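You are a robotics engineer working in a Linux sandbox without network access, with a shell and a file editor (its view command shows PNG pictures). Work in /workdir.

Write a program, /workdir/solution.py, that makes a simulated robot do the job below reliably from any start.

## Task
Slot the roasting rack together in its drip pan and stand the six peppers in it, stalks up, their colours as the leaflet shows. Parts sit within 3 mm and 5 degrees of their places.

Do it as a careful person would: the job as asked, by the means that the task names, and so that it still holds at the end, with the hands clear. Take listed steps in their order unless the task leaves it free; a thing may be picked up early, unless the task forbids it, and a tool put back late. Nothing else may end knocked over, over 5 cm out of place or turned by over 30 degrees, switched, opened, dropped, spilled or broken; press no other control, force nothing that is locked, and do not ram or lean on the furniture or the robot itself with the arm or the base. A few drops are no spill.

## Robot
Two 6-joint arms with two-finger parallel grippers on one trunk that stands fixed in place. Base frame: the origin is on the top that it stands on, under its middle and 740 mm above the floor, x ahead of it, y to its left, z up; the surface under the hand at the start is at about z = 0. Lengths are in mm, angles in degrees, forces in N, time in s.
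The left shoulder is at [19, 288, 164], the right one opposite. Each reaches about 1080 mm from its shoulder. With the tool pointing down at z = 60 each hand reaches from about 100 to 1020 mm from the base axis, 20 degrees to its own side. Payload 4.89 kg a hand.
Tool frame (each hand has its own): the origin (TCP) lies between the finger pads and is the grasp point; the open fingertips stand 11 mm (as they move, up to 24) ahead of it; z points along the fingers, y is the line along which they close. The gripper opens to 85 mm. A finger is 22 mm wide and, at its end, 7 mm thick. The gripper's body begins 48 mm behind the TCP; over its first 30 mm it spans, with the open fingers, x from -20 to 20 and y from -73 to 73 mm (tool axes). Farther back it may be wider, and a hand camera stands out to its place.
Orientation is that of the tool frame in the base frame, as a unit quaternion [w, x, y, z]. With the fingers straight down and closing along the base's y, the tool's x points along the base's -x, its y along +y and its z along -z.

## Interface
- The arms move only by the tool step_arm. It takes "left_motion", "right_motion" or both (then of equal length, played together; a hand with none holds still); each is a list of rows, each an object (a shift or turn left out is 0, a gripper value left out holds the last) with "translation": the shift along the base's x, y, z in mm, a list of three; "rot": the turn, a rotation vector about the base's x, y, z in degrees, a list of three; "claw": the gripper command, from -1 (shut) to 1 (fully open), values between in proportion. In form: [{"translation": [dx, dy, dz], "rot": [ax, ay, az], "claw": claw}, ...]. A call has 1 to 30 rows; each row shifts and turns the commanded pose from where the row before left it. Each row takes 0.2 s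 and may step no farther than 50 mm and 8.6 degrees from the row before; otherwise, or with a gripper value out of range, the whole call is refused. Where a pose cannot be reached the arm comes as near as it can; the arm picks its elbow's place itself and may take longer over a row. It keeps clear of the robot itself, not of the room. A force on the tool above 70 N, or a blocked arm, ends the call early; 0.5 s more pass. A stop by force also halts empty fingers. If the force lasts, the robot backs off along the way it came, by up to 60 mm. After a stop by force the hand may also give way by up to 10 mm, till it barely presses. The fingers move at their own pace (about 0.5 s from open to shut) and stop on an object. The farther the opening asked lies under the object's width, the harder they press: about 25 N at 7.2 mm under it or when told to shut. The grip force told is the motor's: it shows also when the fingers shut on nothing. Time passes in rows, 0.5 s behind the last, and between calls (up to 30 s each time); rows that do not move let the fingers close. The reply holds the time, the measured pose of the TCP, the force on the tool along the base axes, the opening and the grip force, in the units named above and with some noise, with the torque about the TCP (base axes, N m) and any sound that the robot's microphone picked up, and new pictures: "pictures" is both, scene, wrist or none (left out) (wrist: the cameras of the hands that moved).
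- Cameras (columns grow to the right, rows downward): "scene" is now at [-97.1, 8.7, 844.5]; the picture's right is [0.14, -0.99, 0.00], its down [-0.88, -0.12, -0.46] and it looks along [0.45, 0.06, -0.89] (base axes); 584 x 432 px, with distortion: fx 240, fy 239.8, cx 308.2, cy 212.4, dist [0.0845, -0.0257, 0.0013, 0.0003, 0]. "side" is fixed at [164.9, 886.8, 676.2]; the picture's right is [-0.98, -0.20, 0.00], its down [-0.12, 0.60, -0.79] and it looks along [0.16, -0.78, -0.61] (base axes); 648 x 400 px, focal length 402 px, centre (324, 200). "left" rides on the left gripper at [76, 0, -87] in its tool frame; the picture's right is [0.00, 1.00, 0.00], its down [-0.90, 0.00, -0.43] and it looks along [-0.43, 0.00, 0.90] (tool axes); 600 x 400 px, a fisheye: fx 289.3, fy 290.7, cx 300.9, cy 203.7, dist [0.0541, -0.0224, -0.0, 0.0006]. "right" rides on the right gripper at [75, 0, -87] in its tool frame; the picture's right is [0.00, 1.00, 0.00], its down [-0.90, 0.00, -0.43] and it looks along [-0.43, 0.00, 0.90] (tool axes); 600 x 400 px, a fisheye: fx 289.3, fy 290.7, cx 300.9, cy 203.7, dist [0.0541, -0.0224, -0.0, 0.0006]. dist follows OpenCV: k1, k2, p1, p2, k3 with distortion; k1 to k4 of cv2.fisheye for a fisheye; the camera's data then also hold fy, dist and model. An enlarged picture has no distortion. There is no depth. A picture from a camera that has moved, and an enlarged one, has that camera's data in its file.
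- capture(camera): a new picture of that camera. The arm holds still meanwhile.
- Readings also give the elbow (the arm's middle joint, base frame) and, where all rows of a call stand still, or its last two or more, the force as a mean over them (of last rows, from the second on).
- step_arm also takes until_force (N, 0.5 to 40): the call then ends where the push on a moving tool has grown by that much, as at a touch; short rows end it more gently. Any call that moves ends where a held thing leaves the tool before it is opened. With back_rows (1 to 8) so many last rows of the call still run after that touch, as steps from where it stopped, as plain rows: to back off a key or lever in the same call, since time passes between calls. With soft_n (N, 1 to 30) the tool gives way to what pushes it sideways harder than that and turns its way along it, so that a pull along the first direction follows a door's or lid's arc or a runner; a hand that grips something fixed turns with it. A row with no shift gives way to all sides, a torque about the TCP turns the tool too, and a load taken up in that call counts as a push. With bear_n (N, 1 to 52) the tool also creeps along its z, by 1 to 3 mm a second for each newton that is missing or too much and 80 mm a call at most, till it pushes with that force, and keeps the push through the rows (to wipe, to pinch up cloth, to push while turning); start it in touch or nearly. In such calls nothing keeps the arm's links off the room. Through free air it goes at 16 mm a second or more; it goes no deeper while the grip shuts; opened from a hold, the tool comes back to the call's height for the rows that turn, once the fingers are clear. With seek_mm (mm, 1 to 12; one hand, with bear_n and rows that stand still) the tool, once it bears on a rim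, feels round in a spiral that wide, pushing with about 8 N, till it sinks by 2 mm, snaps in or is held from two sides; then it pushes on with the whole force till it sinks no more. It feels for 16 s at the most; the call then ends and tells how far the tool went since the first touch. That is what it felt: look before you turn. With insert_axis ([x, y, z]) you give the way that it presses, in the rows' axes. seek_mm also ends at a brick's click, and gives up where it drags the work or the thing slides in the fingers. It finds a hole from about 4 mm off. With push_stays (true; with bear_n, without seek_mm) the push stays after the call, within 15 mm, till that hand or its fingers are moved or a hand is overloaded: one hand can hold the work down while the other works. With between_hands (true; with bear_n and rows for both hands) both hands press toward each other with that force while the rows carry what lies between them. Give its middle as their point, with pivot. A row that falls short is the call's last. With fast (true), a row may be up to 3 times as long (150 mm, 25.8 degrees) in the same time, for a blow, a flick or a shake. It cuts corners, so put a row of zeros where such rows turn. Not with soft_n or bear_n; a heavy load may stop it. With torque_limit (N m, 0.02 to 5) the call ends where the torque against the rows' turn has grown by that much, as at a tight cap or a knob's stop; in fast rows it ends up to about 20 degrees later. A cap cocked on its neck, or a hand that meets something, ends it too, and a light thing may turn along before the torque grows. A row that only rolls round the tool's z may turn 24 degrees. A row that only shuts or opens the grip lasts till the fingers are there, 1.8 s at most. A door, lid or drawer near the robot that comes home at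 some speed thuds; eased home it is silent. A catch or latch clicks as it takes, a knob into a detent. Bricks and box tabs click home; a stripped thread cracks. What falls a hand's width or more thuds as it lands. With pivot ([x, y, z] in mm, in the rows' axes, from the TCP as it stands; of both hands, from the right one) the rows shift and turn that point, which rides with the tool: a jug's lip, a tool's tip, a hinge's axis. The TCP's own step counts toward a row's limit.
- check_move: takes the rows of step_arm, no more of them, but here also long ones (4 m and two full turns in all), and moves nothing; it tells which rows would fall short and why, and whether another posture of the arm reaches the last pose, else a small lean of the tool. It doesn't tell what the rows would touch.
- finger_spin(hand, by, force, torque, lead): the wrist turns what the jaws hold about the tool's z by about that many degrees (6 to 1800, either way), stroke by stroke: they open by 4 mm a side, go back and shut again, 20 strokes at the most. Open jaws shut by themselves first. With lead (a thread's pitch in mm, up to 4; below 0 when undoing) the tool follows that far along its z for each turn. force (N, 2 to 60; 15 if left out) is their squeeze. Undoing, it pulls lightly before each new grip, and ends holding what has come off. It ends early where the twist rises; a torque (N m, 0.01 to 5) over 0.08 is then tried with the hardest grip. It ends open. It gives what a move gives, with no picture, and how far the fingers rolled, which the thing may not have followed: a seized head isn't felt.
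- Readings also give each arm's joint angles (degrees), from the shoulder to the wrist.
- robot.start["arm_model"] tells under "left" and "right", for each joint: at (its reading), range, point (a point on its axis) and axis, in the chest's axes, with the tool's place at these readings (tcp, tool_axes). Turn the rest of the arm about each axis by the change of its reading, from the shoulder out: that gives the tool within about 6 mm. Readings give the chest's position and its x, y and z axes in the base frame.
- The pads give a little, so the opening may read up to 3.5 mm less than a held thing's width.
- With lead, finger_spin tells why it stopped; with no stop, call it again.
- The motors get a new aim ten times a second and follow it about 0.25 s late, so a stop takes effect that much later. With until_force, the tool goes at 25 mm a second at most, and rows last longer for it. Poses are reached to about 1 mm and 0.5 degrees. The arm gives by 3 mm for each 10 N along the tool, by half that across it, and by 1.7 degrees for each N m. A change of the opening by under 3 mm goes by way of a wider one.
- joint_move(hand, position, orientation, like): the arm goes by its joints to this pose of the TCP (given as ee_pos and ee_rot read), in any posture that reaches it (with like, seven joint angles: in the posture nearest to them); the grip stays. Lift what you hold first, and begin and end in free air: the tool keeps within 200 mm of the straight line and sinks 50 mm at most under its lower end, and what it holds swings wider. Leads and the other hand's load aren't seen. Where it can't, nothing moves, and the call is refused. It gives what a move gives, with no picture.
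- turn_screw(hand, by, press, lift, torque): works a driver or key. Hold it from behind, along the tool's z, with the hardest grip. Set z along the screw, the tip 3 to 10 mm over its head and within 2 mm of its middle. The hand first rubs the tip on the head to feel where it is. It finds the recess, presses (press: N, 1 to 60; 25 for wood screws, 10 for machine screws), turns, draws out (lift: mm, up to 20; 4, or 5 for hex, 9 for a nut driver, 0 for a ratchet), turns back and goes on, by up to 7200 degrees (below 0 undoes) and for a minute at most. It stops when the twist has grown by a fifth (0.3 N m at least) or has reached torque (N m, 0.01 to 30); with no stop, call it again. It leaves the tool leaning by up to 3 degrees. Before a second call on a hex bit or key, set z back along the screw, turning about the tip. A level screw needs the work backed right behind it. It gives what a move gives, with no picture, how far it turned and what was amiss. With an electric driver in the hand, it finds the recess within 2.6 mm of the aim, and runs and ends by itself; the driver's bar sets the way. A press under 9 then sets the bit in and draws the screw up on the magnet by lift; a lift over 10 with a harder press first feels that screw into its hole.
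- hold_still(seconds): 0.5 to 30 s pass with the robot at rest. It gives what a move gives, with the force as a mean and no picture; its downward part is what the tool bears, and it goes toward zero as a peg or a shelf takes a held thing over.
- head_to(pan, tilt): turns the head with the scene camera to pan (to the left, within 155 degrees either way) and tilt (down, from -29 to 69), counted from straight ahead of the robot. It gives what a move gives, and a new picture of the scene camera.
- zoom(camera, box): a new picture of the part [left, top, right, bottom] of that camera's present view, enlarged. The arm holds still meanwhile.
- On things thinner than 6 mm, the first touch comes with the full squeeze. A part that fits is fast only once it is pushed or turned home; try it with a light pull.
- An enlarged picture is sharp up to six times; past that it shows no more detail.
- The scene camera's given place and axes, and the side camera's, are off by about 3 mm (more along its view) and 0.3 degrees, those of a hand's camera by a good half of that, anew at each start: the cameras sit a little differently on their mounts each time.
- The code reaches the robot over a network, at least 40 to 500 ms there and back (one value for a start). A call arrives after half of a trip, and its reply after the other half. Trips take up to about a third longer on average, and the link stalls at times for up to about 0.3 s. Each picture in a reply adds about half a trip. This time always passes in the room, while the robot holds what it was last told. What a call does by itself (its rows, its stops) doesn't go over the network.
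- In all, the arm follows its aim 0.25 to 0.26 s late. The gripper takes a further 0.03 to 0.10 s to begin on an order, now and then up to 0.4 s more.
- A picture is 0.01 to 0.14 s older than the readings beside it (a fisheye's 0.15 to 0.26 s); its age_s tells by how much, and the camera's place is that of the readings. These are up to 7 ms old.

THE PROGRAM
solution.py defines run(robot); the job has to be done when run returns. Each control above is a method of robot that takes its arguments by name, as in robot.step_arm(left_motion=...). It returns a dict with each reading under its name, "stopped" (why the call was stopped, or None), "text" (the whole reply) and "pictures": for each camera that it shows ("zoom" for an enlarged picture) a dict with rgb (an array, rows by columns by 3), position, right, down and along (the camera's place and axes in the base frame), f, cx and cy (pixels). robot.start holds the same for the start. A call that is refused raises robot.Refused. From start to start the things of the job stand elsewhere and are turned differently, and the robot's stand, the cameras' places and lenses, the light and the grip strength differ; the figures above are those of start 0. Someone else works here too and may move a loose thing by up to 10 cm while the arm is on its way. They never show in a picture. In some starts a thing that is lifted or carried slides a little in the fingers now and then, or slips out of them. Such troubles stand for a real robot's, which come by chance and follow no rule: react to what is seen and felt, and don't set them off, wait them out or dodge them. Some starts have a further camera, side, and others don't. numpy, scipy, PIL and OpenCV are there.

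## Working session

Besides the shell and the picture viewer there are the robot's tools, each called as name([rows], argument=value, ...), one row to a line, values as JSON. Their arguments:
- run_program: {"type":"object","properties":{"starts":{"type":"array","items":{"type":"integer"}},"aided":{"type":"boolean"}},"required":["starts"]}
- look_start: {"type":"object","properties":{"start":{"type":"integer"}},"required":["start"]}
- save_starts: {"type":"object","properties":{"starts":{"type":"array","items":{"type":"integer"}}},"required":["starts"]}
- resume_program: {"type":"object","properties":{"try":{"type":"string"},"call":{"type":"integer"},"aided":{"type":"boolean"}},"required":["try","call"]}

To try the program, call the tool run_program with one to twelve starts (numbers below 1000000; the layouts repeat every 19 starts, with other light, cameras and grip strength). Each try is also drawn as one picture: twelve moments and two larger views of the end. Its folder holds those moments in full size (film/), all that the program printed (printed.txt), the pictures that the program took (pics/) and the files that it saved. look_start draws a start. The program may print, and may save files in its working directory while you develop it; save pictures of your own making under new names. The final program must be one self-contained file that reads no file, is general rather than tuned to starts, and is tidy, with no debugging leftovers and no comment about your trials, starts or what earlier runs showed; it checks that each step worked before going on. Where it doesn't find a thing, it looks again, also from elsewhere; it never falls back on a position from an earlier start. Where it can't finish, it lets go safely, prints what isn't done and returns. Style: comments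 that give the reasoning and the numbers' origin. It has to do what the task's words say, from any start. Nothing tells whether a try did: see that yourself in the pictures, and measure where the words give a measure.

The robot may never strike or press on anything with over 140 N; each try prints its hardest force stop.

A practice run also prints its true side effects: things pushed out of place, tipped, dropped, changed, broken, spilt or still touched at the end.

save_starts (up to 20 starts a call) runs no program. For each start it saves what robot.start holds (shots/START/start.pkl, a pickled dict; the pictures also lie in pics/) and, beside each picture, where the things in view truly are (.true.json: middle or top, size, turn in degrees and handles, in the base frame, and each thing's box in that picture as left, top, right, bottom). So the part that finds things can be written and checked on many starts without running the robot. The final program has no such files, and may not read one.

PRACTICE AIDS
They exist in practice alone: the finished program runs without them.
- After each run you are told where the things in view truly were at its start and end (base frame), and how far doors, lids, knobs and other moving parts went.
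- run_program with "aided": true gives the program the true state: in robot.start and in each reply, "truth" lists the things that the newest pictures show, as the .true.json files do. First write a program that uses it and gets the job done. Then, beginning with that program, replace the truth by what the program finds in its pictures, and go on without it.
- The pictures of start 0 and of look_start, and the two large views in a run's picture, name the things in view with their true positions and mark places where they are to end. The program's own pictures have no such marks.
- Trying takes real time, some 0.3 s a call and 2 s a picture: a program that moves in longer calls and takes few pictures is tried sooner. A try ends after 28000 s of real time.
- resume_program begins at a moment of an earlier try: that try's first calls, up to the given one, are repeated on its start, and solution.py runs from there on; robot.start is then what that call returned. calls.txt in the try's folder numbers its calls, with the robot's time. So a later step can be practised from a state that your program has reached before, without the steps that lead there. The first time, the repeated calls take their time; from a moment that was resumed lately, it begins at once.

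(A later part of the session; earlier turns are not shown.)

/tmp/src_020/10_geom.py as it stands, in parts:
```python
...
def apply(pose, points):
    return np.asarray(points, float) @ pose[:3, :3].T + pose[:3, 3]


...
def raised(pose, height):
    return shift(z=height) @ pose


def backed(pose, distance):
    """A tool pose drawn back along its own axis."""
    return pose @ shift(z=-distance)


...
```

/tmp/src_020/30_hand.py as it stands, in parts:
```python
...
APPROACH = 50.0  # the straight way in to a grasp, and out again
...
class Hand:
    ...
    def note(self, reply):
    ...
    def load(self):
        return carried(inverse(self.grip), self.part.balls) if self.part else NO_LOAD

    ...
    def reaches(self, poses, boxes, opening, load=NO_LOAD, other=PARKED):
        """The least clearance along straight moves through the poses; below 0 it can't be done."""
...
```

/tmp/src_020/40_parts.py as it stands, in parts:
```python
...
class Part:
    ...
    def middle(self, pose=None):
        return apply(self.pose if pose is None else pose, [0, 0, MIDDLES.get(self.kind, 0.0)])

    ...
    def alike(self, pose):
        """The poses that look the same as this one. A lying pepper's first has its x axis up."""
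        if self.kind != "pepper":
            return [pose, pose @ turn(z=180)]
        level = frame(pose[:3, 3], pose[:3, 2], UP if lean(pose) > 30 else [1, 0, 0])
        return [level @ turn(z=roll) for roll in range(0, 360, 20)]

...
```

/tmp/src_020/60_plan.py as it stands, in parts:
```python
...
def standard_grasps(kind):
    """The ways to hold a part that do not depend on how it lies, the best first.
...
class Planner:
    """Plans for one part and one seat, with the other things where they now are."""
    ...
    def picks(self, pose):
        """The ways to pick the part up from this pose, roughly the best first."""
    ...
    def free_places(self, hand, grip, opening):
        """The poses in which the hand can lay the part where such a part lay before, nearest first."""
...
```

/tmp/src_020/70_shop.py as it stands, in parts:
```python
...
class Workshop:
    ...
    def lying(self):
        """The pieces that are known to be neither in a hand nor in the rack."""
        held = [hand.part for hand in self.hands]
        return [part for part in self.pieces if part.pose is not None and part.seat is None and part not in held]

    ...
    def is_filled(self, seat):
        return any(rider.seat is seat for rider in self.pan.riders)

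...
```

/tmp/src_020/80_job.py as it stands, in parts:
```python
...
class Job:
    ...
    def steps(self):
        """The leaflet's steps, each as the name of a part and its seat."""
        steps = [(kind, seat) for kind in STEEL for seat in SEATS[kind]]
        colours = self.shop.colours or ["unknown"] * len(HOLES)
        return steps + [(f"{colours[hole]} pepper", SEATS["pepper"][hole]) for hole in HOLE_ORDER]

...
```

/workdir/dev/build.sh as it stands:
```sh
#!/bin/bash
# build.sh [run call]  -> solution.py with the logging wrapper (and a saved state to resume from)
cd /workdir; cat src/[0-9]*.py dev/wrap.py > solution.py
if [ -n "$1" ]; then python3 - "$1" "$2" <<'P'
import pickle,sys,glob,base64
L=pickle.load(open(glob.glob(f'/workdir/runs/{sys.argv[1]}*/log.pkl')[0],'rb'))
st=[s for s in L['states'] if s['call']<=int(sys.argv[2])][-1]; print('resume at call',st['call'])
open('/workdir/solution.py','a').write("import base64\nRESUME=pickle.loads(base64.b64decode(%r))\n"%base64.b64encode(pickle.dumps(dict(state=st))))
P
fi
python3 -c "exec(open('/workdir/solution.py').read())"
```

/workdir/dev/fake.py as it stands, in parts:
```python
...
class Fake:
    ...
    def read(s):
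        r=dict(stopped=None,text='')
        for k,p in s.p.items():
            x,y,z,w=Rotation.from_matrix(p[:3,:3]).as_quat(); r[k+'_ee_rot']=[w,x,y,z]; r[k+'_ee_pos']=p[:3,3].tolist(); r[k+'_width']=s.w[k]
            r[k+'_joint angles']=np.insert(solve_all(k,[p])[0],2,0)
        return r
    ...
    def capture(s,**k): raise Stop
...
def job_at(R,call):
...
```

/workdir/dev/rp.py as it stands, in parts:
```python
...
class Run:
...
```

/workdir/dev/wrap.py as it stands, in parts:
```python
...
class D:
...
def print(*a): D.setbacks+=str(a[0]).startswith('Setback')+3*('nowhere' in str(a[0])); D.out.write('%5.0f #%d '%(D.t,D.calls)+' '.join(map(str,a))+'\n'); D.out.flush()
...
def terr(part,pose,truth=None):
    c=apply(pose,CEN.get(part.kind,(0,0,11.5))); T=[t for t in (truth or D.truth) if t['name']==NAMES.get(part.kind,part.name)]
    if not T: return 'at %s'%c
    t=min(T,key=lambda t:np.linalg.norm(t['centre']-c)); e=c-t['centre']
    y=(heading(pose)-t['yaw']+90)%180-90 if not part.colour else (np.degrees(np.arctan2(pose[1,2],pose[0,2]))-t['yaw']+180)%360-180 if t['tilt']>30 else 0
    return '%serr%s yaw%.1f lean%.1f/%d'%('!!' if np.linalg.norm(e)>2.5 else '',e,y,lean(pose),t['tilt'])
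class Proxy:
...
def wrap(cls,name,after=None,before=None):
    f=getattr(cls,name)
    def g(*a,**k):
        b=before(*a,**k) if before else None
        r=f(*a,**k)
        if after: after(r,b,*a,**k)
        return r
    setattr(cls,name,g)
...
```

View /workdir/runs/020_start126/film.png

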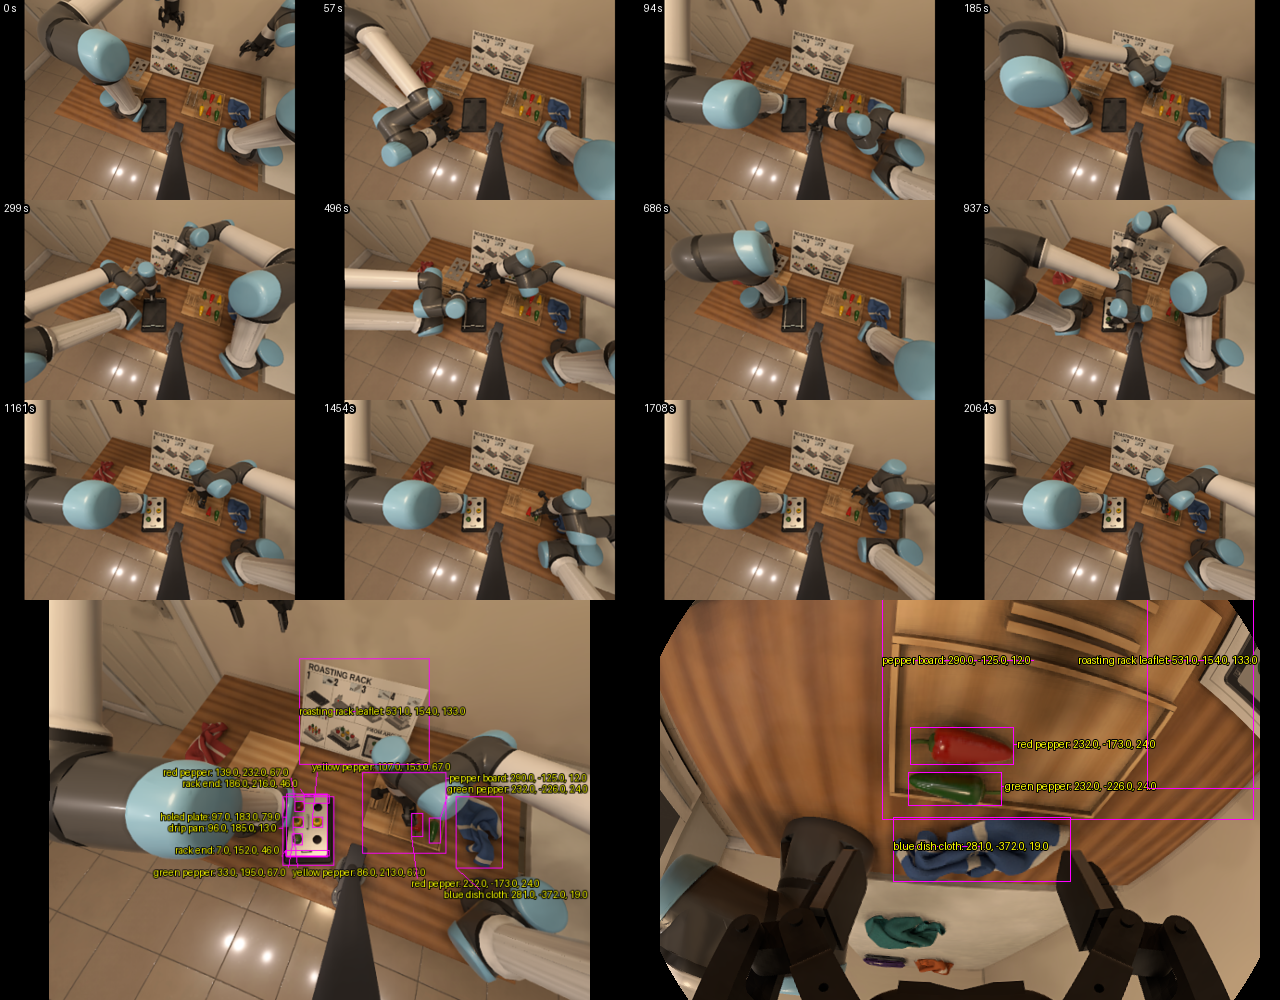

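```bash
cd /workdir; cat > /tmp/a.py <<'E'
exec(open('/workdir/dev/fake.py').read())
R=Run('020_start126'); job,F=job_at(R,496); s=job.shop
name,seat=[(n,seat) for n,seat in job.steps() if not s.is_filled(seat)][0]
part=[p for p in s.lying() if p.name==name][0]; print(name,apply(s.pan.pose,seat[:3,3]),part.middle(),part.pose[:3,2])
P=Planner(s,part,seat)
for g in standard_grasps('pepper'):
    for h in s.hands:
        o=[]
        for same in part.alike(P.seat):
            place=same@g.pose; r=min(h.reaches([place,raised(place,P.hover)],P.boxes,39),h.reaches([place,backed(place,APPROACH)],P.boxes,39))
            o.append('%4.0f'%r if r>-99 else '   .')
        print('%5.1f'%g.cost,h.side[0],*o)
for pk in itertools.islice(P.picks(part.pose),60): print('%.0f %s g%.1f'%(pk.cost,pk.hand.side[0],pk.grasp.cost),end='; ')
print()
for pk in itertools.islice(P.picks(part.pose),3):
    for pose in P.free_places(pk.hand,pk.grasp.pose,39): print(pk.hand.side,part.middle(pose),pose[:3,2],sorted({(q.hand.side[0],round(q.grasp.cost,1)) for q in P.picks(pose)}))
    print()
    break
E
time python3 /tmp/a.py
```

```text
red pepper [ 54.83 134.68  19.5 ] [ 231.69 -172.78   23.58] [-0.99  0.11  0.12]
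  0.0 l   -4   -3  -71    .    .    .    .    .   -5   -3  -50    .  -72  -15  -13  -12   -4   -7
  0.0 r  -42  -65  -90  -94    .    .    .  -63  -26  -85    .    .  -52    .  -13  -12   -9  -19
  4.5 l   -4   -3  -71    .    .    .    .    .   -5   -3  -50    .  -72  -68    .    .    .   -7
  4.5 r  -42  -65  -90    .    .    .    .  -63  -26  -85    .    .  -69  -68  -32  -12   -9  -19
  5.0 l   -9  -15  -86    .    .    .    .    .   -9  -25  -42    .  -80  -43  -35  -27  -10  -11
  5.0 r  -38  -64  -95    .    .    .    .    .  -40  -68  -87    .  -49    .  -35  -27  -10  -18
  9.5 l   -9  -20  -86    .    .    .    .    .   -9  -11  -42    .  -95    .    .    .    .  -11
  9.5 r  -38  -64  -95    .    .    .    .    .  -40  -68  -87    .  -95  -85  -37  -27  -10  -18
 10.0 l  -15  -21  -84    .    .    .    .    .    .  -46  -90    .  -77  -75  -61  -42  -16  -17
 10.0 r  -35  -65  -81    .    .    .    .    .  -57  -86    .    .    .    .  -68  -49  -16  -18
 14.5 l    .    .    .    .    .    .    .    .    .  -19  -90    .    .    .    .    .    .    .
 14.5 r  -35  -65    .    .    .    .    .    .  -57  -86    .    .  -95    .  -68  -49  -16  -18
 12.7 l  -20  -38  -86    .    .    .    .    .    .  -48    .    .  -94  -93  -77  -48  -19  -19
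 12.7 r  -34  -65  -83    .    .    .    .  -96  -61    .    .    .    .    .    .    .    .  -19
 17.2 l    .    .    .    .    .    .    .    .    .  -30    .    .    .    .    .    .    .    .
 17.2 r    .    .    .    .    .    .    .    .  -61    .    .    .    .    .    .    .    .  -19
10 r g10.0; 13 r g12.7; 14 r g14.5; 23 l g17.2; 17 r g17.2; 33 l g12.7; 33 r g12.7; 37 l g17.2; 37 r g17.2; 
right [ 231.69 -172.78   23.58] [-0.99  0.11  0.12] [('l', 12.7), ('l', 17.2), ('r', 10.0), ('r', 12.7), ('r', 14.5), ('r', 17.2)]
right [ 231.69 -172.78   23.58] [ 0.99 -0.11  0.12] [('l', 0.0), ('l', 4.5), ('l', 5.0), ('l', 9.5), ('l', 10.0), ('l', 12.7), ('l', 14.5), ('l', 17.2), ('r', 0.0), ('r', 4.5), ('r', 5.0), ('r', 9.5), ('r', 10.0), ('r', 12.7), ('r', 14.5), ('r', 17.2)]
right [ 231.69 -172.78   23.58] [-0.91 -0.4   0.12] [('l', 17.2), ('r', 10.0), ('r', 12.7), ('r', 17.2)]
right [ 231.69 -172.78   23.58] [ 0.8  -0.59  0.12] [('l', 10.0), ('l', 12.7), ('l', 14.5), ('l', 17.2), ('r', 10.0), ('r', 12.7), ('r', 14.5), ('r', 17.2)]
right [ 231.69 -172.78   23.58] [-0.8   0.59  0.12] [('l', 12.7), ('l', 17.2), ('r', 4.5), ('r', 5.0), ('r', 9.5), ('r', 10.0), ('r', 12.7), ('r', 14.5), ('r', 17.2)]
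right [ 232.72 -120.18   23.79] [0.99 0.06 0.12] [('l', 0.0), ('l', 4.5), ('l', 5.0), ('l', 9.5), ('l', 10.0), ('l', 12.7), ('l', 14.5), ('l', 17.2), ('r', 0.0), ('r', 4.5), ('r', 5.0), ('r', 9.5), ('r', 10.0), ('r', 12.7), ('r', 14.5), ('r', 17.2)]
right [ 232.72 -120.18   23.79] [-0.99 -0.06  0.12] [('l', 10.0), ('l', 12.7), ('l', 14.5), ('l', 17.2), ('r', 0.0), ('r', 4.5), ('r', 5.0), ('r', 9.5), ('r', 10.0), ('r', 12.7), ('r', 14.5), ('r', 17.2)]
right [ 232.72 -120.18   23.79] [ 0.89 -0.44  0.12] [('l', 0.0), ('l', 4.5), ('l', 5.0), ('l', 9.5), ('l', 10.0), ('l', 12.7), ('l', 14.5), ('l', 17.2), ('r', 0.0), ('r', 4.5), ('r', 5.0), ('r', 9.5), ('r', 10.0), ('r', 12.7), ('r', 14.5), ('r', 17.2)]
right [ 232.72 -120.18   23.79] [-0.83 -0.55  0.12] [('l', 12.7), ('l', 14.5), ('l', 17.2), ('r', 10.0), ('r', 12.7), ('r', 17.2)]
right [ 232.72 -120.18   23.79] [-0.06  0.99  0.12] [('l', 0.0), ('l', 4.5), ('l', 5.0), ('l', 9.5), ('l', 10.0), ('l', 12.7), ('l', 14.5), ('l', 17.2), ('r', 0.0), ('r', 4.5), ('r', 5.0), ('r', 9.5), ('r', 10.0), ('r', 12.7), ('r', 14.5), ('r', 17.2)]
right [ 348.32 -173.36   23.59] [ 0.99 -0.07  0.13] [('l', 10.0), ('l', 12.7), ('l', 14.5), ('l', 17.2), ('r', 0.0), ('r', 4.5), ('r', 5.0), ('r', 9.5), ('r', 10.0), ('r', 12.7), ('r', 14.5), ('r', 17.2)]
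right [ 348.32 -173.36   23.59] [-0.99  0.07  0.13] [('l', 0.0), ('l', 4.5), ('l', 5.0), ('l', 9.5), ('l', 10.0), ('l', 12.7), ('l', 14.5), ('l', 17.2), ('r', 0.0), ('r', 4.5), ('r', 5.0), ('r', 9.5), ('r', 10.0), ('r', 12.7), ('r', 14.5), ('r', 17.2)]
right [ 348.32 -173.36   23.59] [-0.82  0.56  0.13] [('l', 0.0), ('l', 4.5), ('l', 5.0), ('l', 9.5), ('l', 10.0), ('l', 12.7), ('l', 14.5), ('l', 17.2), ('r', 0.0), ('r', 4.5), ('r', 5.0), ('r', 9.5), ('r', 10.0), ('r', 12.7), ('r', 14.5), ('r', 17.2)]
right [ 348.32 -173.36   23.59] [ 0.82 -0.56  0.13] [('l', 5.0), ('l', 9.5), ('l', 10.0), ('l', 12.7), ('l', 14.5), ('l', 17.2), ('r', 0.0), ('r', 4.5), ('r', 5.0), ('r', 9.5), ('r', 10.0), ('r', 12.7), ('r', 14.5), ('r', 17.2)]
right [ 348.32 -173.36   23.59] [-0.89 -0.43  0.13] [('l', 9.5), ('l', 10.0), ('l', 12.7), ('l', 14.5), ('l', 17.2), ('r', 10.0), ('r', 12.7), ('r', 17.2)]
right [ 348.32 -173.36   23.59] [0.07 0.99 0.13] [('l', 0.0), ('l', 4.5), ('l', 5.0), ('l', 9.5), ('l', 10.0), ('l', 12.7), ('l', 14.5), ('l', 17.2), ('r', 0.0), ('r', 4.5), ('r', 5.0), ('r', 9.5), ('r', 10.0), ('r', 12.7), ('r', 14.5), ('r', 17.2)]
right [ 348.32 -173.36   23.59] [-0.07 -0.99  0.13] [('l', 0.0), ('l', 4.5), ('l', 5.0), ('l', 9.5), ('l', 10.0), ('l', 12.7), ('l', 14.5), ('l', 17.2), ('r', 0.0), ('r', 4.5), ('r', 5.0), ('r', 9.5), ('r', 10.0), ('r', 12.7), ('r', 14.5), ('r', 17.2)]
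right [ 346.24 -225.45   23.73] [-0.99  0.04  0.12] [('l', 9.5), ('l', 10.0), ('l', 12.7), ('l', 14.5), ('l', 17.2), ('r', 10.0), ('r', 12.7), ('r', 14.5), ('r', 17.2)]
right [ 346.24 -225.45   23.73] [ 0.99 -0.04  0.12] [('l', 10.0), ('l', 12.7), ('l', 14.5), ('l', 17.2), ('r', 4.5), ('r', 9.5), ('r', 10.0), ('r', 12.7), ('r', 14.5), ('r', 17.2)]
right [ 346.24 -225.45   23.73] [-0.84  0.53  0.12] [('l', 0.0), ('l', 4.5), ('l', 5.0), ('l', 9.5), ('l', 10.0), ('l', 12.7), ('l', 14.5), ('l', 17.2), ('r', 0.0), ('r', 4.5), ('r', 5.0), ('r', 9.5), ('r', 10.0), ('r', 12.7), ('r', 14.5), ('r', 17.2)]
right [ 346.24 -225.45   23.73] [0.88 0.46 0.12] [('l', 5.0), ('l', 9.5), ('l', 10.0), ('l', 12.7), ('l', 14.5), ('l', 17.2), ('r', 4.5), ('r', 5.0), ('r', 9.5), ('r', 10.0), ('r', 12.7), ('r', 14.5), ('r', 17.2)]
right [ 346.24 -225.45   23.73] [-0.04 -0.99  0.12] [('l', 5.0), ('l', 9.5), ('l', 10.0), ('l', 12.7), ('l', 14.5), ('l', 17.2), ('r', 0.0), ('r', 4.5), ('r', 5.0), ('r', 9.5), ('r', 10.0), ('r', 12.7), ('r', 14.5), ('r', 17.2)]
right [ 348.02 -119.99   23.43] [-0.99 -0.08  0.12] [('l', 0.0), ('l', 4.5), ('l', 5.0), ('l', 9.5), ('l', 10.0), ('l', 12.7), ('l', 14.5), ('l', 17.2), ('r', 0.0), ('r', 4.5), ('r', 5.0), ('r', 9.5), ('r', 10.0), ('r', 12.7), ('r', 14.5), ('r', 17.2)]
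right [ 348.02 -119.99   23.43] [0.99 0.08 0.12] [('l', 5.0), ('l', 9.5), ('l', 10.0), ('l', 12.7), ('l', 14.5), ('l', 17.2), ('r', 5.0), ('r', 9.5), ('r', 10.0), ('r', 12.7), ('r', 14.5), ('r', 17.2)]
right [ 348.02 -119.99   23.43] [-0.82 -0.56  0.12] [('l', 5.0), ('l', 9.5), ('l', 10.0), ('l', 12.7), ('l', 14.5), ('l', 17.2), ('r', 5.0), ('r', 10.0), ('r', 12.7), ('r', 17.2)]
right [ 348.02 -119.99   23.43] [ 0.9  -0.43  0.12] [('l', 5.0), ('l', 9.5), ('l', 10.0), ('l', 12.7), ('l', 14.5), ('l', 17.2), ('r', 0.0), ('r', 4.5), ('r', 5.0), ('r', 9.5), ('r', 10.0), ('r', 12.7), ('r', 14.5), ('r', 17.2)]
right [ 348.02 -119.99   23.43] [-0.08  0.99  0.12] [('l', 0.0), ('l', 4.5), ('l', 5.0), ('l', 9.5), ('l', 10.0), ('l', 12.7), ('l', 14.5), ('l', 17.2), ('r', 0.0), ('r', 4.5), ('r', 5.0), ('r', 9.5), ('r', 10.0), ('r', 12.7), ('r', 14.5), ('r', 17.2)]

real	0m32.520s
user	0m32.387s
sys	0m0.144s
```

```bash
cd /workdir; for s in 109 113 104; do echo "=== $s"; awk '{c=substr($2,2)+0} c>=140 && c<=320' runs/020_start$s/log.txt | grep -v "creep\|follow_pan" | grep -A14 -B8 "Setback" | cut -c1-175 | head -60; done
```

```text
=== 109
  288 #160      touch f4 short 7.1 [0.3, 0.5, -1.2]
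  288 #163      fit113(1) measure end s0.72 n226 moved[-0.2  0.2 -0.2] 0.1deg err[-1.0  0.5 -1.5] yaw0.1 lean0.3/0
  291 #164      touch f4 short 1.5 [1.0, -0.3, 0.4]
  292 #167      fit116(1) measure end s0.75 n211 moved[-0.1 -0.3  0.1] 0.0deg err[-0.7  0.1 -1.3] yaw0.1 lean0.3/0
  292 #167    lower True height -1.3 w=3.8
  299 #173      fit119 sits end s0.77 n286 moved[ 0.2  0.2 -1.1] err[-0.8  0.0 -1.1] yaw0.1 lean0.2/0
  299 #173  ==> accept end True
  309 #175  take rail right cost 8 at [238.7 461.5  25.9] tip [ 0.0  0.0 17.9] dir [  0.0   0.0 -10.0]  cpu 90
  313 #178 Setback: the right hand was stopped: it fell short.
  313 #178  take rail right cost 8 at [238.7 461.5  25.9] tip [ 0.0  0.0 17.9] dir [  0.0   0.0 -10.0]  cpu 96
  324 #183      fit120 take rail s0.83 n166 moved[ 0.2  1.6 -0.0] err[-1.1  2.2 -0.2] yaw0.0 lean0.6/0
  324 #183 Setback: the rail has shifted too far for this grasp.
  324 #183  take rail right cost 16 at [238.9 463.2  25.8] tip [ 0.6  0.0 20.6] dir [-2.6  0.0 -9.7]  cpu 103
  332 #188      fit122 take rail s0.85 n170 moved[-0.4 -1.9 -0.1] err[-1.6  0.3 -0.2] yaw0.0 lean0.6/0
  341 #193    gripped w=4.0
  343 #194  insert right rail
  364 #203      fit127(2) measure rail s0.69 n232 moved[-0.7  0.5  0.7] 0.4deg err[-1.1  0.7 -0.3] yaw-0.2 lean0.5/0
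  369 #207      fit131(2) measure rail s0.70 n235 moved[-0.6  0.3 -0.1] 0.2deg err[-0.5  0.1 -0.1] yaw-0.2 lean0.2/0
  383 #213      touch f4 short 4.4 [-0.6, 0.0, -0.5]
  384 #216      fit135(2) measure rail s0.77 n158 moved[ 0.1 -0.1 -0.5] 0.2deg err[-0.7  0.3 -1.2] yaw0.3 lean0.3/0
  384 #216    lower True height -1.2 w=4.0
  391 #222      fit138 sits rail s0.84 n204 moved[ 0.7  0.8 -1.0] err[-0.7  0.4 -1.0] yaw0.2 lean1.3/0
  391 #222  ==> accept rail True
  409 #224  take rail left cost 56 at [190.2 464.2  25.9] tip [32.1  0.0 26.2] dir [-8.7  0.0 -5.0]  cpu 125
  422 #230      fit139 take rail s0.77 n186 moved[ 0.8 -0.7 -0.1] err[-0.9 -0.5 -0.2] yaw-0.0 lean1.9/0
  431 #235    gripped w=4.0
  433 #236  hand_over left rail
  469 #246      fit145(6) measure rail s0.55 n186 moved[-7.6  3.8 -7.5] 16.8deg err[-2.0 -0.2 -0.1] yaw0.3 lean39.7/40
  469 #246 Setback: the rail has slid too far for this hand-over.
  476 #249  hand_over left rail
  492 #259      fit157(11) measure rail s0.55 n183 moved[ 0.3  0.5 -0.8] 0.3deg err[-1.6  1.4 -0.2] yaw-0.1 lean44.7/44
  492 #259  take rail right cost 0 at [218.2 301.3 139.9] tip [0.0 0.0 7.4] dir [  0.0   0.0 -10.0]  cpu 148
  501 #264      fit173(16) measure rail s0.53 n133 moved[-0.3  0.5 -1.4] 0.9deg !!err[-2.1  1.8 -1.5] yaw-0.8 lean44.0/44
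  513 #269    gripped w=4.0
  517 #272  insert right rail
  540 #283      fit179(4) measure rail s0.68 n212 moved[ 3.2 -1.7  2.7] 19.6deg err[-0.8 -0.3 -0.3] yaw0.1 lean19.4/19
  540 #283 Setback: the rail has slid too far to be seated from here.
  546 #285  insert right rail
  561 #295      fit183(2) measure rail s0.73 n204 moved[-0.6  0.2  0.5] 0.4deg err[-1.7 -0.5 -0.8] yaw-0.1 lean0.5/0
  566 #299      fit187(2) measure rail s0.78 n199 moved[-0.0 -0.3  0.2] 0.3deg err[-1.3  0.2 -0.4] yaw-0.1 lean0.3/0
  581 #306      touch f4 short 2.9 [0.8, -0.1, 0.9]
  582 #309      fit191(2) measure rail s0.83 n152 moved[ 0.3 -0.2  0.2] 0.3deg err[-1.0  0.1  0.1] yaw0.1 lean0.1/1
  582 #309    lower True height 0.0 w=4.0
  589 #315      fit194 sits rail s0.87 n206 moved[-0.5 -0.3 -0.1] err[-1.0 -0.1 -0.1] yaw0.0 lean1.5/0
  589 #315  ==> accept rail True
  599 #317  take plate left cost 0 at [340.3 456.4  13.4] tip [0.0 0.0 7.4] dir [  0.0   0.0 -10.0]  cpu 168
=== 113
  305 #142      fit101(1) measure end s0.72 n210 moved[ 0.1  0.2 -0.3] 0.1deg err[ 0.7  0.0 -0.7] yaw-0.0 lean0.2/0
  305 #142    lower True height -0.7 w=3.9
  313 #148      fit104 sits end s0.76 n295 moved[ 0.1 -0.1 -0.5] err[ 0.3 -0.0 -0.5] yaw-0.1 lean0.3/0
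  313 #148  ==> accept end True
  324 #150  take rail right cost 8 at [235.7 461.5  25.8] tip [ 0.0  0.0 17.9] dir [  0.0   0.0 -10.0]  cpu 86
  330 #155      fit105 take rail s0.80 n170 moved[-0.7  1.8 -0.0] err[ 0.9  2.3 -0.2] yaw-0.7 lean0.9/0
  330 #155 Setback: the rail has shifted too far for this grasp.
  330 #155  take rail right cost 16 at [234.9 463.3  25.8] tip [ 0.6  0.0 20.6] dir [-2.6 -0.0 -9.7]  cpu 93
  348 #161      fit107 take rail s0.83 n174 moved[ 0.2 -2.2 -0.0] err[ 1.1  0.1 -0.2] yaw-0.7 lean1.1/0
  359 #166    gripped w=4.0
  361 #167  insert right rail
  372 #170 Setback: the right hand was stopped: it fell short.
  376 #172  insert right rail
  379 #174 Setback: the rail has slipped out of the right hand.
  380 #175   locate rail
  458 #202      fit153 locate rail s0.80 n527 moved[0.2 0.0 0.1] err[ 1.0  0.4 -0.9] yaw-0.4 lean93.4/92
  458 #202   board rack board err[ 1.0 -0.4  0.5] yaw0.5 lean0.0/0
  458 #202   board pepper board err[-0.0  2.3 -0.5] yaw-0.0 lean0.0/0
  458 #202   located rail True err[ 1.0  0.4 -0.9] yaw-0.4 lean93.4/92
  458 #202  take rail left cost 20 at [241.0 169.4  11.1] tip [ 0.2 -3.0 16.2] dir [  0.0 -10.0   0.6] touch cpu 143
  476 #207      fit161 take rail s0.85 n223 moved[ 0.0 -0.7 -1.6] !!err[ 1.1 -0.3 -2.4] yaw-0.5 lean93.2/92
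  488 #212      touch f4 short 3.3 [0.1, 0.4, 0.4]
  490 #214    gripped w=31.6
  493 #215  hand_over left rail
  516 #224      fit178(16) measure rail s0.53 n277 moved[0.9 0.9 0.6] 0.7deg err[-0.1  0.7 -0.3] yaw0.2 lean46.4/44
  516 #224  take rail right cost 27 at [301.8 201.7 140.8] tip [45.0  0.0  7.4] dir [  0.0   0.0 -10.0]  cpu 154
  529 #229      fit179(2) measure rail s0.58 n170 moved[ 2.4 -2.8  1.1] 0.1deg !!err[ 2.3 -2.0  0.9] yaw0.1 lean46.6/44
  539 #234    gripped w=4.2
--
  630 #277    gripped w=4.1
  632 #278  hand_over left rail
  680 #288      fit195(2) measure rail s0.76 n221 moved[ -6.6   6.1 -13.1] 14.5deg err[ 0.7 -0.1  0.0] yaw-0.5 lean39.9/40
  680 #288  take rail right cost 8 at [213.7 304.8 126.0] tip [ 0.6  0.0 10.1] dir [-2.6 -0.0 -9.7]  cpu 196
  688 #293      fit197(2) measure rail s0.75 n162 moved[-0.8  0.5 -0.5] 0.3deg err[-0.0  0.2 -0.5] yaw-0.7 lean39.6/40
  698 #298    gripped w=3.9
  703 #301  insert right rail
  725 #312      fit205(6) measure rail s0.71 n221 moved[ 8.3  0.4 -1.8] 29.9deg err[ 0.4  0.5 -0.3] yaw0.2 lean29.4/30
  725 #312 Setback: the rail has slid too far to be seated from here.
  734 #315  insert right rail
=== 104
  367 #193      touch f4 short 2.8 [1.0, 0.5, 0.9]
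  368 #196      fit123(2) measure rail s0.71 n188 moved[-0.4 -0.0 -0.4] 0.4deg err[-1.8  0.2 -0.4] yaw-0.3 lean0.5/0
  368 #196    lower True height -0.4 w=4.2
  376 #202      fit126 sits rail s0.82 n218 moved[-0.0  0.1 -0.5] err[-1.8  0.0 -0.5] yaw-0.3 lean1.2/0
  376 #202  ==> accept rail True
  383 #204  take rail right cost 16 at [287.5 455.4  25.9] tip [ 0.6  0.0 20.6] dir [-2.6  0.0 -9.7]  cpu 96
  394 #210      fit127 take rail s0.82 n170 moved[-0.8 -1.0 -0.0] err[-1.4 -0.5 -0.2] yaw0.0 lean0.1/0
  402 #215    gripped w=4.1
  404 #216 Setback: the rail has slipped out of the right hand.
  406 #217      touch f15 short 20.4 [-0.9, 0.5, 1.1]
  406 #217   locate rail
  481 #246      fit171 locate rail s0.71 n535 moved[0.2 0.2 0.1] err[-0.6  0.1 -0.7] yaw-0.4 lean109.0/110
  481 #246   board rack board err[0.2 0.6 0.5] yaw-0.0 lean0.0/0
  481 #246   board pepper board at [ 338.3 -124.2   11.5]
  481 #246   located rail True err[-0.6  0.1 -0.7] yaw-0.4 lean109.0/110
  481 #246  take rail left cost 51 at [308.4 457.1  19.3] tip [78.1 -4.5 17.6] dir [-0.0 -9.5  3.3] touch cpu 137
  499 #252      fit175 take rail s0.60 n392 moved[ 0.0 -0.7 -0.6] err[-0.6 -0.6 -1.3] yaw-0.4 lean110.1/110
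  510 #257      touch f4 short 1.9 [-0.2, -0.1, 0.1]
  512 #259    gripped w=31.1
  514 #260  hand_over left rail
  543 #270      fit192(16) measure rail s0.44 n270 moved[-1.5  0.7  0.8] 0.3deg err[-0.2 -0.2  0.3] yaw0.1 lean55.0/57
  543 #270 Setback: the pictures do not show how the rail lies in the hand.
  551 #271  hand_over left rail
  571 #281      fit194(2) measure rail s0.59 n297 moved[-2.3 -0.7  0.9] 0.3deg !!err[-1.5 -2.7  0.4] yaw0.5 lean45.6/47
  571 #281  take rail right cost 0 at [377.4 398.4 140.4] tip [0.0 0.0 7.4] dir [  0.0   0.0 -10.0]  cpu 151
  576 #286      fit196(16) measure rail s0.50 n224 moved[ 0.8  0.7 -0.1] 0.1deg err[-0.8 -1.9  0.3] yaw0.5 lean45.5/47
  591 #291    gripped w=4.3
  596 #294  insert right rail
  617 #304      fit214(2) measure rail s0.68 n234 moved[-0.2 -0.1 -0.7] 0.2deg err[ 0.1  0.4 -0.4] yaw-0.3 lean0.2/0
  622 #308      fit218(2) measure rail s0.68 n236 moved[-0.0 -0.2  0.1] 0.2deg err[-0.6 -0.1  0.5] yaw-0.3 lean0.4/0
  636 #314      touch f4 short 2.8 [-0.6, -0.3, -0.6]
  638 #317      fit222(2) measure rail s0.78 n165 moved[-0.3  0.3 -0.1] 0.3deg err[-0.1  0.3 -0.5] yaw-0.2 lean0.3/0
  638 #317    lower True height -0.5 w=4.0
```

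```bash
cd /workdir; cat dev/mv.py; python3 dev/mv.py 020_start109 173 184; python3 dev/mv.py 020_start113 165 175; python3 dev/mv.py 020_start104 213 218; sed -n '175,179p' runs/020_start109/calls.txt | cut -c1-400
```

```text
import pickle,sys,glob
L=pickle.load(open(glob.glob(f'/workdir/runs/{sys.argv[1]}/log.pkl')[0],'rb'))
for m in L['moves']:
    if int(sys.argv[2])<=m[0]<=int(sys.argv[3]): print(*[str(x)[:110] for x in m])
175 309.2 left 17 None [358.2, 347.9, 512.6] 85.3 [0.6, 0.1, -1.1] None [-12.3, -22.4, 0.0, 82.1, 59.5, 90.0, -0.1] [74.2, 9.5, 0.0, 125.7, 168.1, 129.6, 146.2]
177 312.3 right 20 None [241.4, 229.0, 337.6] 23.8 [-0.2, -0.6, 0.5] None [-12.3, -22.4, 0.0, 82.1, 59.6, 90.0, -0.1] [75.1, 16.8, 0.0, 87.2, 127.9, 126.0, 153.1]
180 322.7 right 15 None [242.1, 462.6, 101.9] 23.8 [0.7, -0.9, -0.1] None [-12.3, -22.4, 0.0, 82.1, 59.5, 90.0, -0.1] [69.8, 70.6, 0.0, 13.7, 84.4, 90.1, 162.8]
181 323.6 right 2 None [242.1, 462.6, 101.9] 23.8 [0.4, 0.6, 0.2] None [-12.3, -22.4, 0.0, 82.1, 59.5, 90.0, -0.1] [69.8, 70.6, 0.0, 13.7, 84.4, 90.1, 162.8]
165 356.4 right 3 8.0 [236.1, 454.9, 51.5] 24.1 [-0.1, 0.3, 0.3] None [-11.7, -22.1, 0.0, 82.1, 60.3, 90.3, 0.4] [68.0, 57.0, 0.0, 52.7, 122.8, 82.8, -23.3]
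166 358.6 right 4 None [236.0, 454.8, 51.6] 4.0 [-1.1, 1.1, 0.2] None [-11.7, -22.1, 0.0, 82.1, 60.3, 90.3, 0.4] [68.0, 57.0, 0.0, 52.8, 122.8, 82.7, -23.4]
167 360.8 right 7 None [236.3, 454.5, 106.7] 4.0 [0.8, 0.5, 0.0] None [-11.7, -22.1, 0.0, 82.1, 60.3, 90.3, 0.4] [68.0, 54.2, 0.0, 49.7, 116.9, 82.8, -23.3]
169 370.9 right 27 None [253.7, 239.8, 141.3] 20.3 [22.0, -6.5, 1.2] None [-11.6, -22.1, 0.0, 82.1, 60.3, 90.3, 0.4] [58.2, 31.9, 0.0, 78.4, 103.4, 78.3, -120.9]
171 373.8 right 5 15.0 [251.1, 240.6, 163.4] 21.8 [15.2, -2.0, -4.6] None [-11.7, -22.1, 0.0, 82.1, 60.3, 90.3, 0.4] [58.5, 30.9, 0.0, 76.6, 100.7, 78.5, -120.6]
172 376.1 right 5 15.0 [244.9, 241.8, 189.8] 0.0 [-0.1, 0.3, -0.7] stopped in row 5 (right hand): the held thing left the tool; the commanded pose is now the measured one [-11.7, -22.1, 0.0, 82.1, 60.3, 90.3, 0.4] [58.6, 29.9, 0.0, 74.3, 97.0, 77.4, -121.8]
174 378.6 right 7 None [244.4, 241.9, 136.6] 0.0 [-1.1, -0.2, 0.0] None [-11.7, -22.1, 0.0, 82.1, 60.3, 90.3, 0.4] [58.6, 32.3, 0.0, 78.5, 103.0, 77.2, -122.4]
175 380.4 right 5 15.0 [244.8, 242.1, 162.2] 0.0 [-0.4, 0.3, -0.5] None [-11.7, -22.1, 0.0, 82.1, 60.3, 90.3, 0.4] [58.6, 31.2, 0.0, 76.3, 99.8, 77.2, -122.4]
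213 399.6 right 6 8.0 [286.0, 446.7, 58.6] 23.8 [0.3, 1.2, 0.7] None [-12.0, -22.1, 0.0, 82.2, 60.1, 90.0, 0.1] [65.1, 57.0, 0.0, 52.0, 122.6, 83.8, 155.7]
214 400.8 right 3 8.0 [287.7, 447.9, 51.3] 23.8 [0.7, -0.5, 0.3] None [-12.0, -22.1, 0.0, 82.2, 60.1, 90.0, 0.1] [65.0, 57.6, 0.0, 51.8, 123.1, 83.7, 155.7]
215 402.4 right 4 None [287.5, 448.0, 51.3] 4.1 [0.6, -0.7, 1.3] None [-12.0, -22.1, 0.0, 82.2, 60.1, 90.0, 0.1] [65.0, 57.6, 0.0, 51.8, 123.1, 83.8, 155.7]
216 404.4 right 7 None [287.5, 448.0, 108.0] 0.2 [-0.2, 0.4, 0.7] None [-12.0, -22.1, 0.0, 82.2, 60.1, 90.0, 0.1] [65.0, 54.8, 0.0, 48.6, 117.1, 83.8, 155.7]
217 405.5 right 5 15.0 [287.2, 447.9, 112.0] 0.2 [-0.9, 0.5, 1.1] stopped in row 3 (right hand): the held thing left the tool; the commanded pose is now the measured one [-12.0, -22.1, 0.0, 82.2, 60.1, 90.0, 0.1] [65.0, 54.6, 0.0, 48.4, 116.7, 83.8, 155.7]
175 309.2 s step_arm
176 310.4 s check_move
177 312.3 s step_arm
178 313.4 s hold_still
179 319.1 s check_move
```

```bash
cd /workdir; for d in runs/020_start* runs/019_start*; do echo -n "$(basename $d): "; grep -E " take (rail|end|plate)| hand_over | insert [a-z]+ (rail|end|plate)|measure (rail|end|plate)|Setback" $d/log.txt | awk '/ take /&&!/fit/{printf "| T%s-%s(%s) ",substr($4,1,1),substr($5,1,1),$7; f=0} / hand_over /{printf "H "; f=0} / insert /{printf "I "; f=0} /measure/{if(!f){match($0,/[0-9.]+deg/); printf "%s ",substr($0,RSTART,RLENGTH-3)}; f=1} /Setback/{if($0~/slipped/)printf "DROP "; else if($0~/fell short/) printf "SHORT "}'; echo; done
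```

```text
020_start104: | Te-l(0) I 0.2 | Te-l(0) I 0.4 | Tr-r(8) I 13.2 | Tr-r(16) DROP | Tr-l(51) H 0.3 H 0.3 | Tr-r(0) 0.1 I 0.2 | Tp-l(0) I 0.2 
020_start109: | Te-l(0) I 0.4 | Te-l(0) I 0.2 | Tr-r(8) SHORT | Tr-r(8) | Tr-r(16) I 0.4 | Tr-l(56) H 16.8 H 0.3 | Tr-r(0) 0.9 I 19.6 I 0.4 | Tp-l(0) I 0.1 
020_start113: | Te-l(0) I 0.4 | Te-l(0) I 0.4 | Tr-r(8) | Tr-r(16) I SHORT I DROP | Tr-l(20) H 0.7 | Tr-r(27) 0.1 I 11.0 | Tr-l(61) H 14.5 | Tr-r(8) 0.3 I 29.9 I 0.3 | Tp-l(0) I 0.2 
020_start114: | Te-l(0) I 0.1 | Te-l(0) I 0.2 | Tr-r(8) I 0.5 | Tr-l(33) I 1.0 | Tp-l(0) I 0.2 
020_start116: | Te-r(0) I 0.3 | Te-l(0) I 0.3 | Tr-r(8) I 0.3 | Tr-l(56) H 13.9 | Tr-r(15) 9.5 I 37.4 I 0.5 | Tp-l(0) I 0.5 
020_start117: | Te-r(0) I 0.2 | Te-l(0) I 0.3 | Tr-l(8) I 0.3 | Tr-r(16) I 0.4 | Tp-l(0) I 0.2 
020_start118: | Te-r(0) I 0.2 | Te-l(0) I 0.2 | Tr-r(8) I 0.3 | Tr-l(61) H 13.2 | Tr-r(8) 2.2 I 28.6 I 0.3 | Tp-l(0) I 0.2 
020_start119: | Te-r(0) I 0.2 | Te-l(0) I 0.2 | Tr-r(16) I 0.5 | Tr-l(60) H 14.1 H 0.3 | Tr-r(0) 0.4 I 0.8 | Tp-l(0) I 0.4 
020_start120: | Te-l(0) I 0.1 | Te-l(0) I 0.3 | Tr-r(8) I 0.6 | Tr-l(55) I 0.4 | Tp-l(0) I 0.2 
020_start124: | Te-l(0) I 0.6 | Te-l(0) I 0.4 | Tr-r(16) I 0.3 | Tr-l(65) H 15.9 H 0.3 | Tr-r(0) 0.5 I 0.4 | Tp-l(0) I 0.3 
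020_start125: | Te-l(0) I 0.3 | Te-l(0) I 0.3 | Tr-r(17) I 1.5 | Tr-l(65) H 0.3 | Tr-r(15) 0.4 I 0.8 | Tp-l(0) I 0.1 
020_start126: | Te-l(0) I 0.2 | Te-l(0) I 0.2 | Tr-l(43) I 1.8 | Tr-l(61) H 14.1 | Tr-r(25) 0.8 H 28.4 H 0.3 | Tr-l(33) 0.1 I 0.3 | Tp-l(0) I 0.3 
019_start102: | Te-l(0) I 0.2 | Te-l(0) I 0.2 | Tr-r(8) I 0.3 | Tr-r(26) I 0.3 | Tp-l(0) I 0.2 
019_start103: | Te-r(0) I 0.4 | Te-l(0) I 0.6 | Tr-r(16) I 0.5 | Tr-l(60) H 15.5 H 1.7 | Tr-r(0) 0.1 I 0.3 | Tp-l(0) I 0.2 
019_start105: | Te-l(0) I 0.4 | Te-l(0) I 0.4 | Tr-r(16) I 0.2 | Tr-l(65) H 13.8 H 0.2 | Tr-r(0) 0.2 I 0.6 | Tp-l(0) I 0.3 
019_start106: | Te-l(0) I 0.4 | Te-l(0) I 0.2 | Tr-r(17) I 0.3 | Tr-l(65) H 36.3 H 0.9 | Tr-r(0) 0.2 I 0.4 | Tp-l(0) I 0.3 
019_start107: | Te-l(0) I 0.4 | Te-l(0) I 0.4 | Tr-l(43) I 2.8 | Tr-l(61) H 13.1 H 0.6 | Tr-r(25) 0.1 H 0.7 | Tr-l(42) 0.1 I 0.6 | Tp-l(0) I 0.3 
019_start108: | Te-l(0) I 0.2 | Te-l(0) I 0.2 | Tr-r(8) I 0.2 | Tr-l(61) H 14.0 H 1.7 | Tr-r(0) 1.1 I 0.9 | Tp-l(0) I 0.1 
019_start109: | Te-l(0) I 0.3 | Te-l(0) I 0.3 | Tr-r(8) | Tr-r(17) I 0.5 | Tr-l(56) H 12.4 | Tr-r(15) 2.1 I 38.2 I 26.0 | Tp-l(0) I 0.1 SHORT 
019_start110: | Te-r(0) I 0.3 | Te-l(0) I 0.2 | Tr-r(8) I 0.4 | Tr-l(61) H 12.8 | Tr-r(8) 0.1 I 0.4 | Tp-l(0) I 0.3 
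019_start111: | Te-r(0) I 0.4 | Te-l(0) I 0.6 | Tr-r(16) I 0.3 | Tr-l(60) H 11.0 H 0.7 | Tr-r(8) 0.5 I 0.3 | Tp-l(0) I 0.4 
019_start112: | Te-l(0) I 0.1 | Te-l(0) I 0.6 | Tr-r(8) I 0.2 | Tr-r(26) I 3.1 | Tp-l(0) I 0.3 
019_start113: | Te-l(0) I 0.3 | Te-l(0) I 0.4 | Tr-r(8) | Tr-r(16) I 0.3 | Tr-l(61) H DROP | Tr-r(51) H H H H | Tr-l(20) H 1.8 H 8.2 | Tr-r(27) 0.2 H 0.1 H 0.1 | Tr-r(18) 0.1 I 20.9 
019_start115: | Te-l(0) I 0.2 | Te-l(0) I 0.3 | Tr-r(8) I 0.4 | Tr-r(8) I 0.4 | Tp-l(0) I 0.2 
```

```bash
cd /workdir; grep -n "hand_over" -A12 runs/020_start118/log.txt | cut -c1-150 | head -20; python3 dev/mv.py 020_start118 245 262 | cut -c1-100
cat > dev/trace.py <<'E'

# trace: the true pose of a held rail after each move
_get=Proxy.__getattr__
def _tr(s,n):
    f=_get(s,n)
    def g(**k):
        r=f(**k)
        if n=='step_arm' and D.job and any(h.part and h.part.kind=='rail' for h in D.job.shop.hands):
            T=s.r.capture(camera='scene').get('truth') or []
            h=[h for h in D.job.shop.hands if h.part][-1]; h.note(r); p=h.part
            side='left' if 'left_motion' in k else 'right'
            print('      TRACE',side,len(k[side+'_motion']),sys._getframe(2).f_code.co_name,sys._getframe(3).f_code.co_name,np.array(r[side+'_ee_pos']),r[side+'_width'],r[side+'_wrist_force'],terr(p,p.pose,T))
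        return r
    return g
Proxy.__getattr__=_tr; D.job=None
wrap(Job,'__init__',lambda r,b,job,robot:setattr(D,'job',job))
def _end(*a): raise KeyError('done')
wrap(Job,'lower',None,_end)
E
python3 - <<'E'
import pickle
print([s['call'] for s in pickle.load(open('/workdir/runs/020_start118/log.pkl','rb'))['states']])
E
```

```text
71:  502 #229  hand_over left rail
72-  551 #239      fit139(2) measure rail s0.61 n218 moved[ -7.0   5.8 -13.6] 13.2deg err[-0.0 -0.0 -1.6] yaw-0.3 lean38.2/38
73-  551 #239  take rail right cost 8 at [212.0 306.0 127.4] tip [ 0.6  0.0 10.1] dir [-2.6 -0.0 -9.7]  cpu 145
74-  560 #244      fit140(2) measure rail s0.62 n148 moved[-3.2  1.0 -2.2] 2.2deg !!err[-3.2  1.0 -3.8] yaw0.9 lean39.8/38
75-  569 #248      creep False [ 0.7  0.1 -0.3] [-0.0 -0.2  0.1]
76-  571 #249    gripped w=4.0
77-  577 #252  insert right rail
78-  606 #263      fit147(4) measure rail s0.69 n222 moved[  2.4 -13.4   0.6] 28.6deg err[ 0.1 -0.0  0.2] yaw0.1 lean28.5/29
79-  606 #263 Setback: the rail has slid too far to be seated from here.
80-  615 #266  insert right rail
81-  638 #277      fit151(2) measure rail s0.80 n223 moved[ 0.1  0.2 -0.2] 0.3deg err[ 0.7  0.2 -0.7] yaw-0.1 lean0.4/0
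82-  645 #281      fit155(2) measure rail s0.82 n221 moved[-0.0 -0.1  0.1] 0.2deg err[ 0.3 -0.2 -0.3] yaw-0.1 lean0.5/0
83-  655 #286      creep False [-0.4 -0.3 -0.1] [-0.0 -0.1  0.2]
245 562.7 right 3 None [259.4, 288.9, 164.7] 24.4 [0.6, -0.3, 0.0] None [64.5, -44.9, 0.0, 149.1, 98
246 565.4 right 9 8.0 [240.4, 296.6, 147.9] 24.4 [0.0, -0.2, 0.5] None [64.5, -44.9, 0.0, 149.1, 98.
247 567.5 right 6 8.0 [228.2, 301.0, 139.7] 24.4 [-0.2, 0.1, 1.1] None [64.5, -44.9, 0.0, 149.1, 98.
248 569.0 right 3 8.0 [223.1, 303.1, 133.7] 24.4 [0.3, 0.1, 0.3] None [64.5, -44.9, 0.0, 149.1, 98.0
249 570.9 right 4 None [223.3, 303.1, 133.8] 4.0 [-1.4, 0.7, 0.9] None [64.4, -45.0, 0.0, 149.1, 98.
250 572.5 left 4 None [147.7, 284.9, 173.1] 8.1 [-0.5, 0.4, 0.6] None [64.4, -44.9, 0.0, 149.1, 98.1
251 574.5 left 4 None [147.7, 284.9, 173.1] 23.7 [-0.4, 0.1, 0.1] None [64.4, -44.9, 0.0, 149.1, 98.
252 576.6 left 6 None [121.1, 267.1, 210.9] 23.7 [0.3, -0.2, -0.3] None [73.7, -40.3, 0.0, 140.4, 86
254 584.0 left 30 None [360.3, 347.5, 511.9] 85.0 [-0.2, 0.8, 0.1] None [-12.1, -22.0, 0.0, 81.9, 59
255 585.5 left 3 None [360.2, 347.5, 511.8] 85.0 [0.1, 0.7, 0.4] None [-12.0, -22.0, 0.0, 81.9, 59.5
257 594.5 right 30 None [261.8, 153.1, 156.0] 4.0 [0.3, 0.2, -0.8] None [-12.0, -22.0, 0.0, 81.9, 59
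259 603.0 left 30 None [348.1, 191.1, 255.6] 85.0 [-0.2, 0.4, 0.3] None [6.4, -4.8, 0.0, 106.5, 70.4
260 604.2 left 2 None [348.1, 191.1, 255.6] 85.0 [-0.3, -0.3, 0.8] None [6.4, -4.8, 0.0, 106.5, 70.4
261 605.5 right 2 None [261.7, 153.2, 156.0] 4.0 [0.2, 0.1, -1.4] None [6.4, -4.8, 0.0, 106.5, 70.4,
[72, 86, 109, 123, 175, 188, 216, 229, 252, 266, 297, 310, 337, 350, 373, 387, 410, 423, 446, 459, 481, 495, 513, 526, 549, 563, 586]
```

```bash
cd /workdir; dev/build.sh 020_start118 229; cat dev/trace.py >> solution.py
```

```text
resume at call 229
```

resume_program(try="runs/020_start118", call=229, aided=true)

```text
start 118: the program ran to its end; ended at 617 s after 66 calls; force stops 0; side effects: rack rail0 is still touched; picture: runs/021_start118/film.png
truly, at the start (base frame, mm): drip pan middle [313.0, 168.0, 13.0], turned 99.0 degrees; rack end middle [288.0, -13.0, 51.0], turned 1.0 degrees; rack rail middle [190.0, 455.0, 26.0], turned -90.0 degrees; rack end middle [289.0, -60.0, 51.0], turned 1.0 degrees; rack rail middle [238.0, 455.0, 26.0], turned -90.0 degrees; holed plate middle [340.0, 455.0, 24.0], turned -90.0 degrees; red pepper middle [349.0, -175.0, 24.0], turned -3.0 degrees; yellow pepper middle [232.0, -124.0, 24.0], turned 5.0 degrees; green pepper middle [234.0, -230.0, 24.0], turned 4.0 degrees; green pepper middle [348.0, -122.0, 24.0], turned -174.0 degrees; yellow pepper middle [350.0, -228.0, 24.0], turned 179.0 degrees; red pepper middle [233.0, -177.0, 24.0], turned 175.0 degrees; roasting rack leaflet middle [560.0, 152.0, 133.0], turned -90.0 degrees; pepper board middle [290.0, -128.0, 12.0], turned -89.0 degrees; blue dish cloth middle [281.0, -372.0, 19.0]; rack board middle [290.0, 455.0, 11.0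], turned -90.0 degrees
truly, at the end (base frame, mm): drip pan middle [313.0, 168.0, 13.0], turned 99.0 degrees; rack end middle [328.0, 74.0, 46.0], turned 9.0 degrees; rack rail middle [258.0, 159.0, 111.0], turned -81.0 degrees; rack end middle [298.0, 262.0, 46.0], turned 9.0 degrees; rack rail middle [366.0, 177.0, 49.0], turned -81.0 degrees; holed plate middle [340.0, 455.0, 24.0], turned -90.0 degrees; red pepper middle [349.0, -176.0, 24.0], turned 19.0 degrees; yellow pepper middle [232.0, -125.0, 24.0], turned 25.0 degrees; green pepper middle [234.0, -231.0, 24.0], turned 18.0 degrees; green pepper middle [348.0, -123.0, 24.0], turned 161.0 degrees; yellow pepper middle [350.0, -229.0, 24.0], turned 155.0 degrees; red pepper middle [233.0, -178.0, 24.0], turned 151.0 degrees; roasting rack leaflet middle [560.0, 152.0, 133.0], turned -90.0 degrees; rack board middle [290.0, 455.0, 11.0], turned -90.0 degrees; pepper board middle [290.0, -129.0, 12.0], turned -89.0 degrees
```

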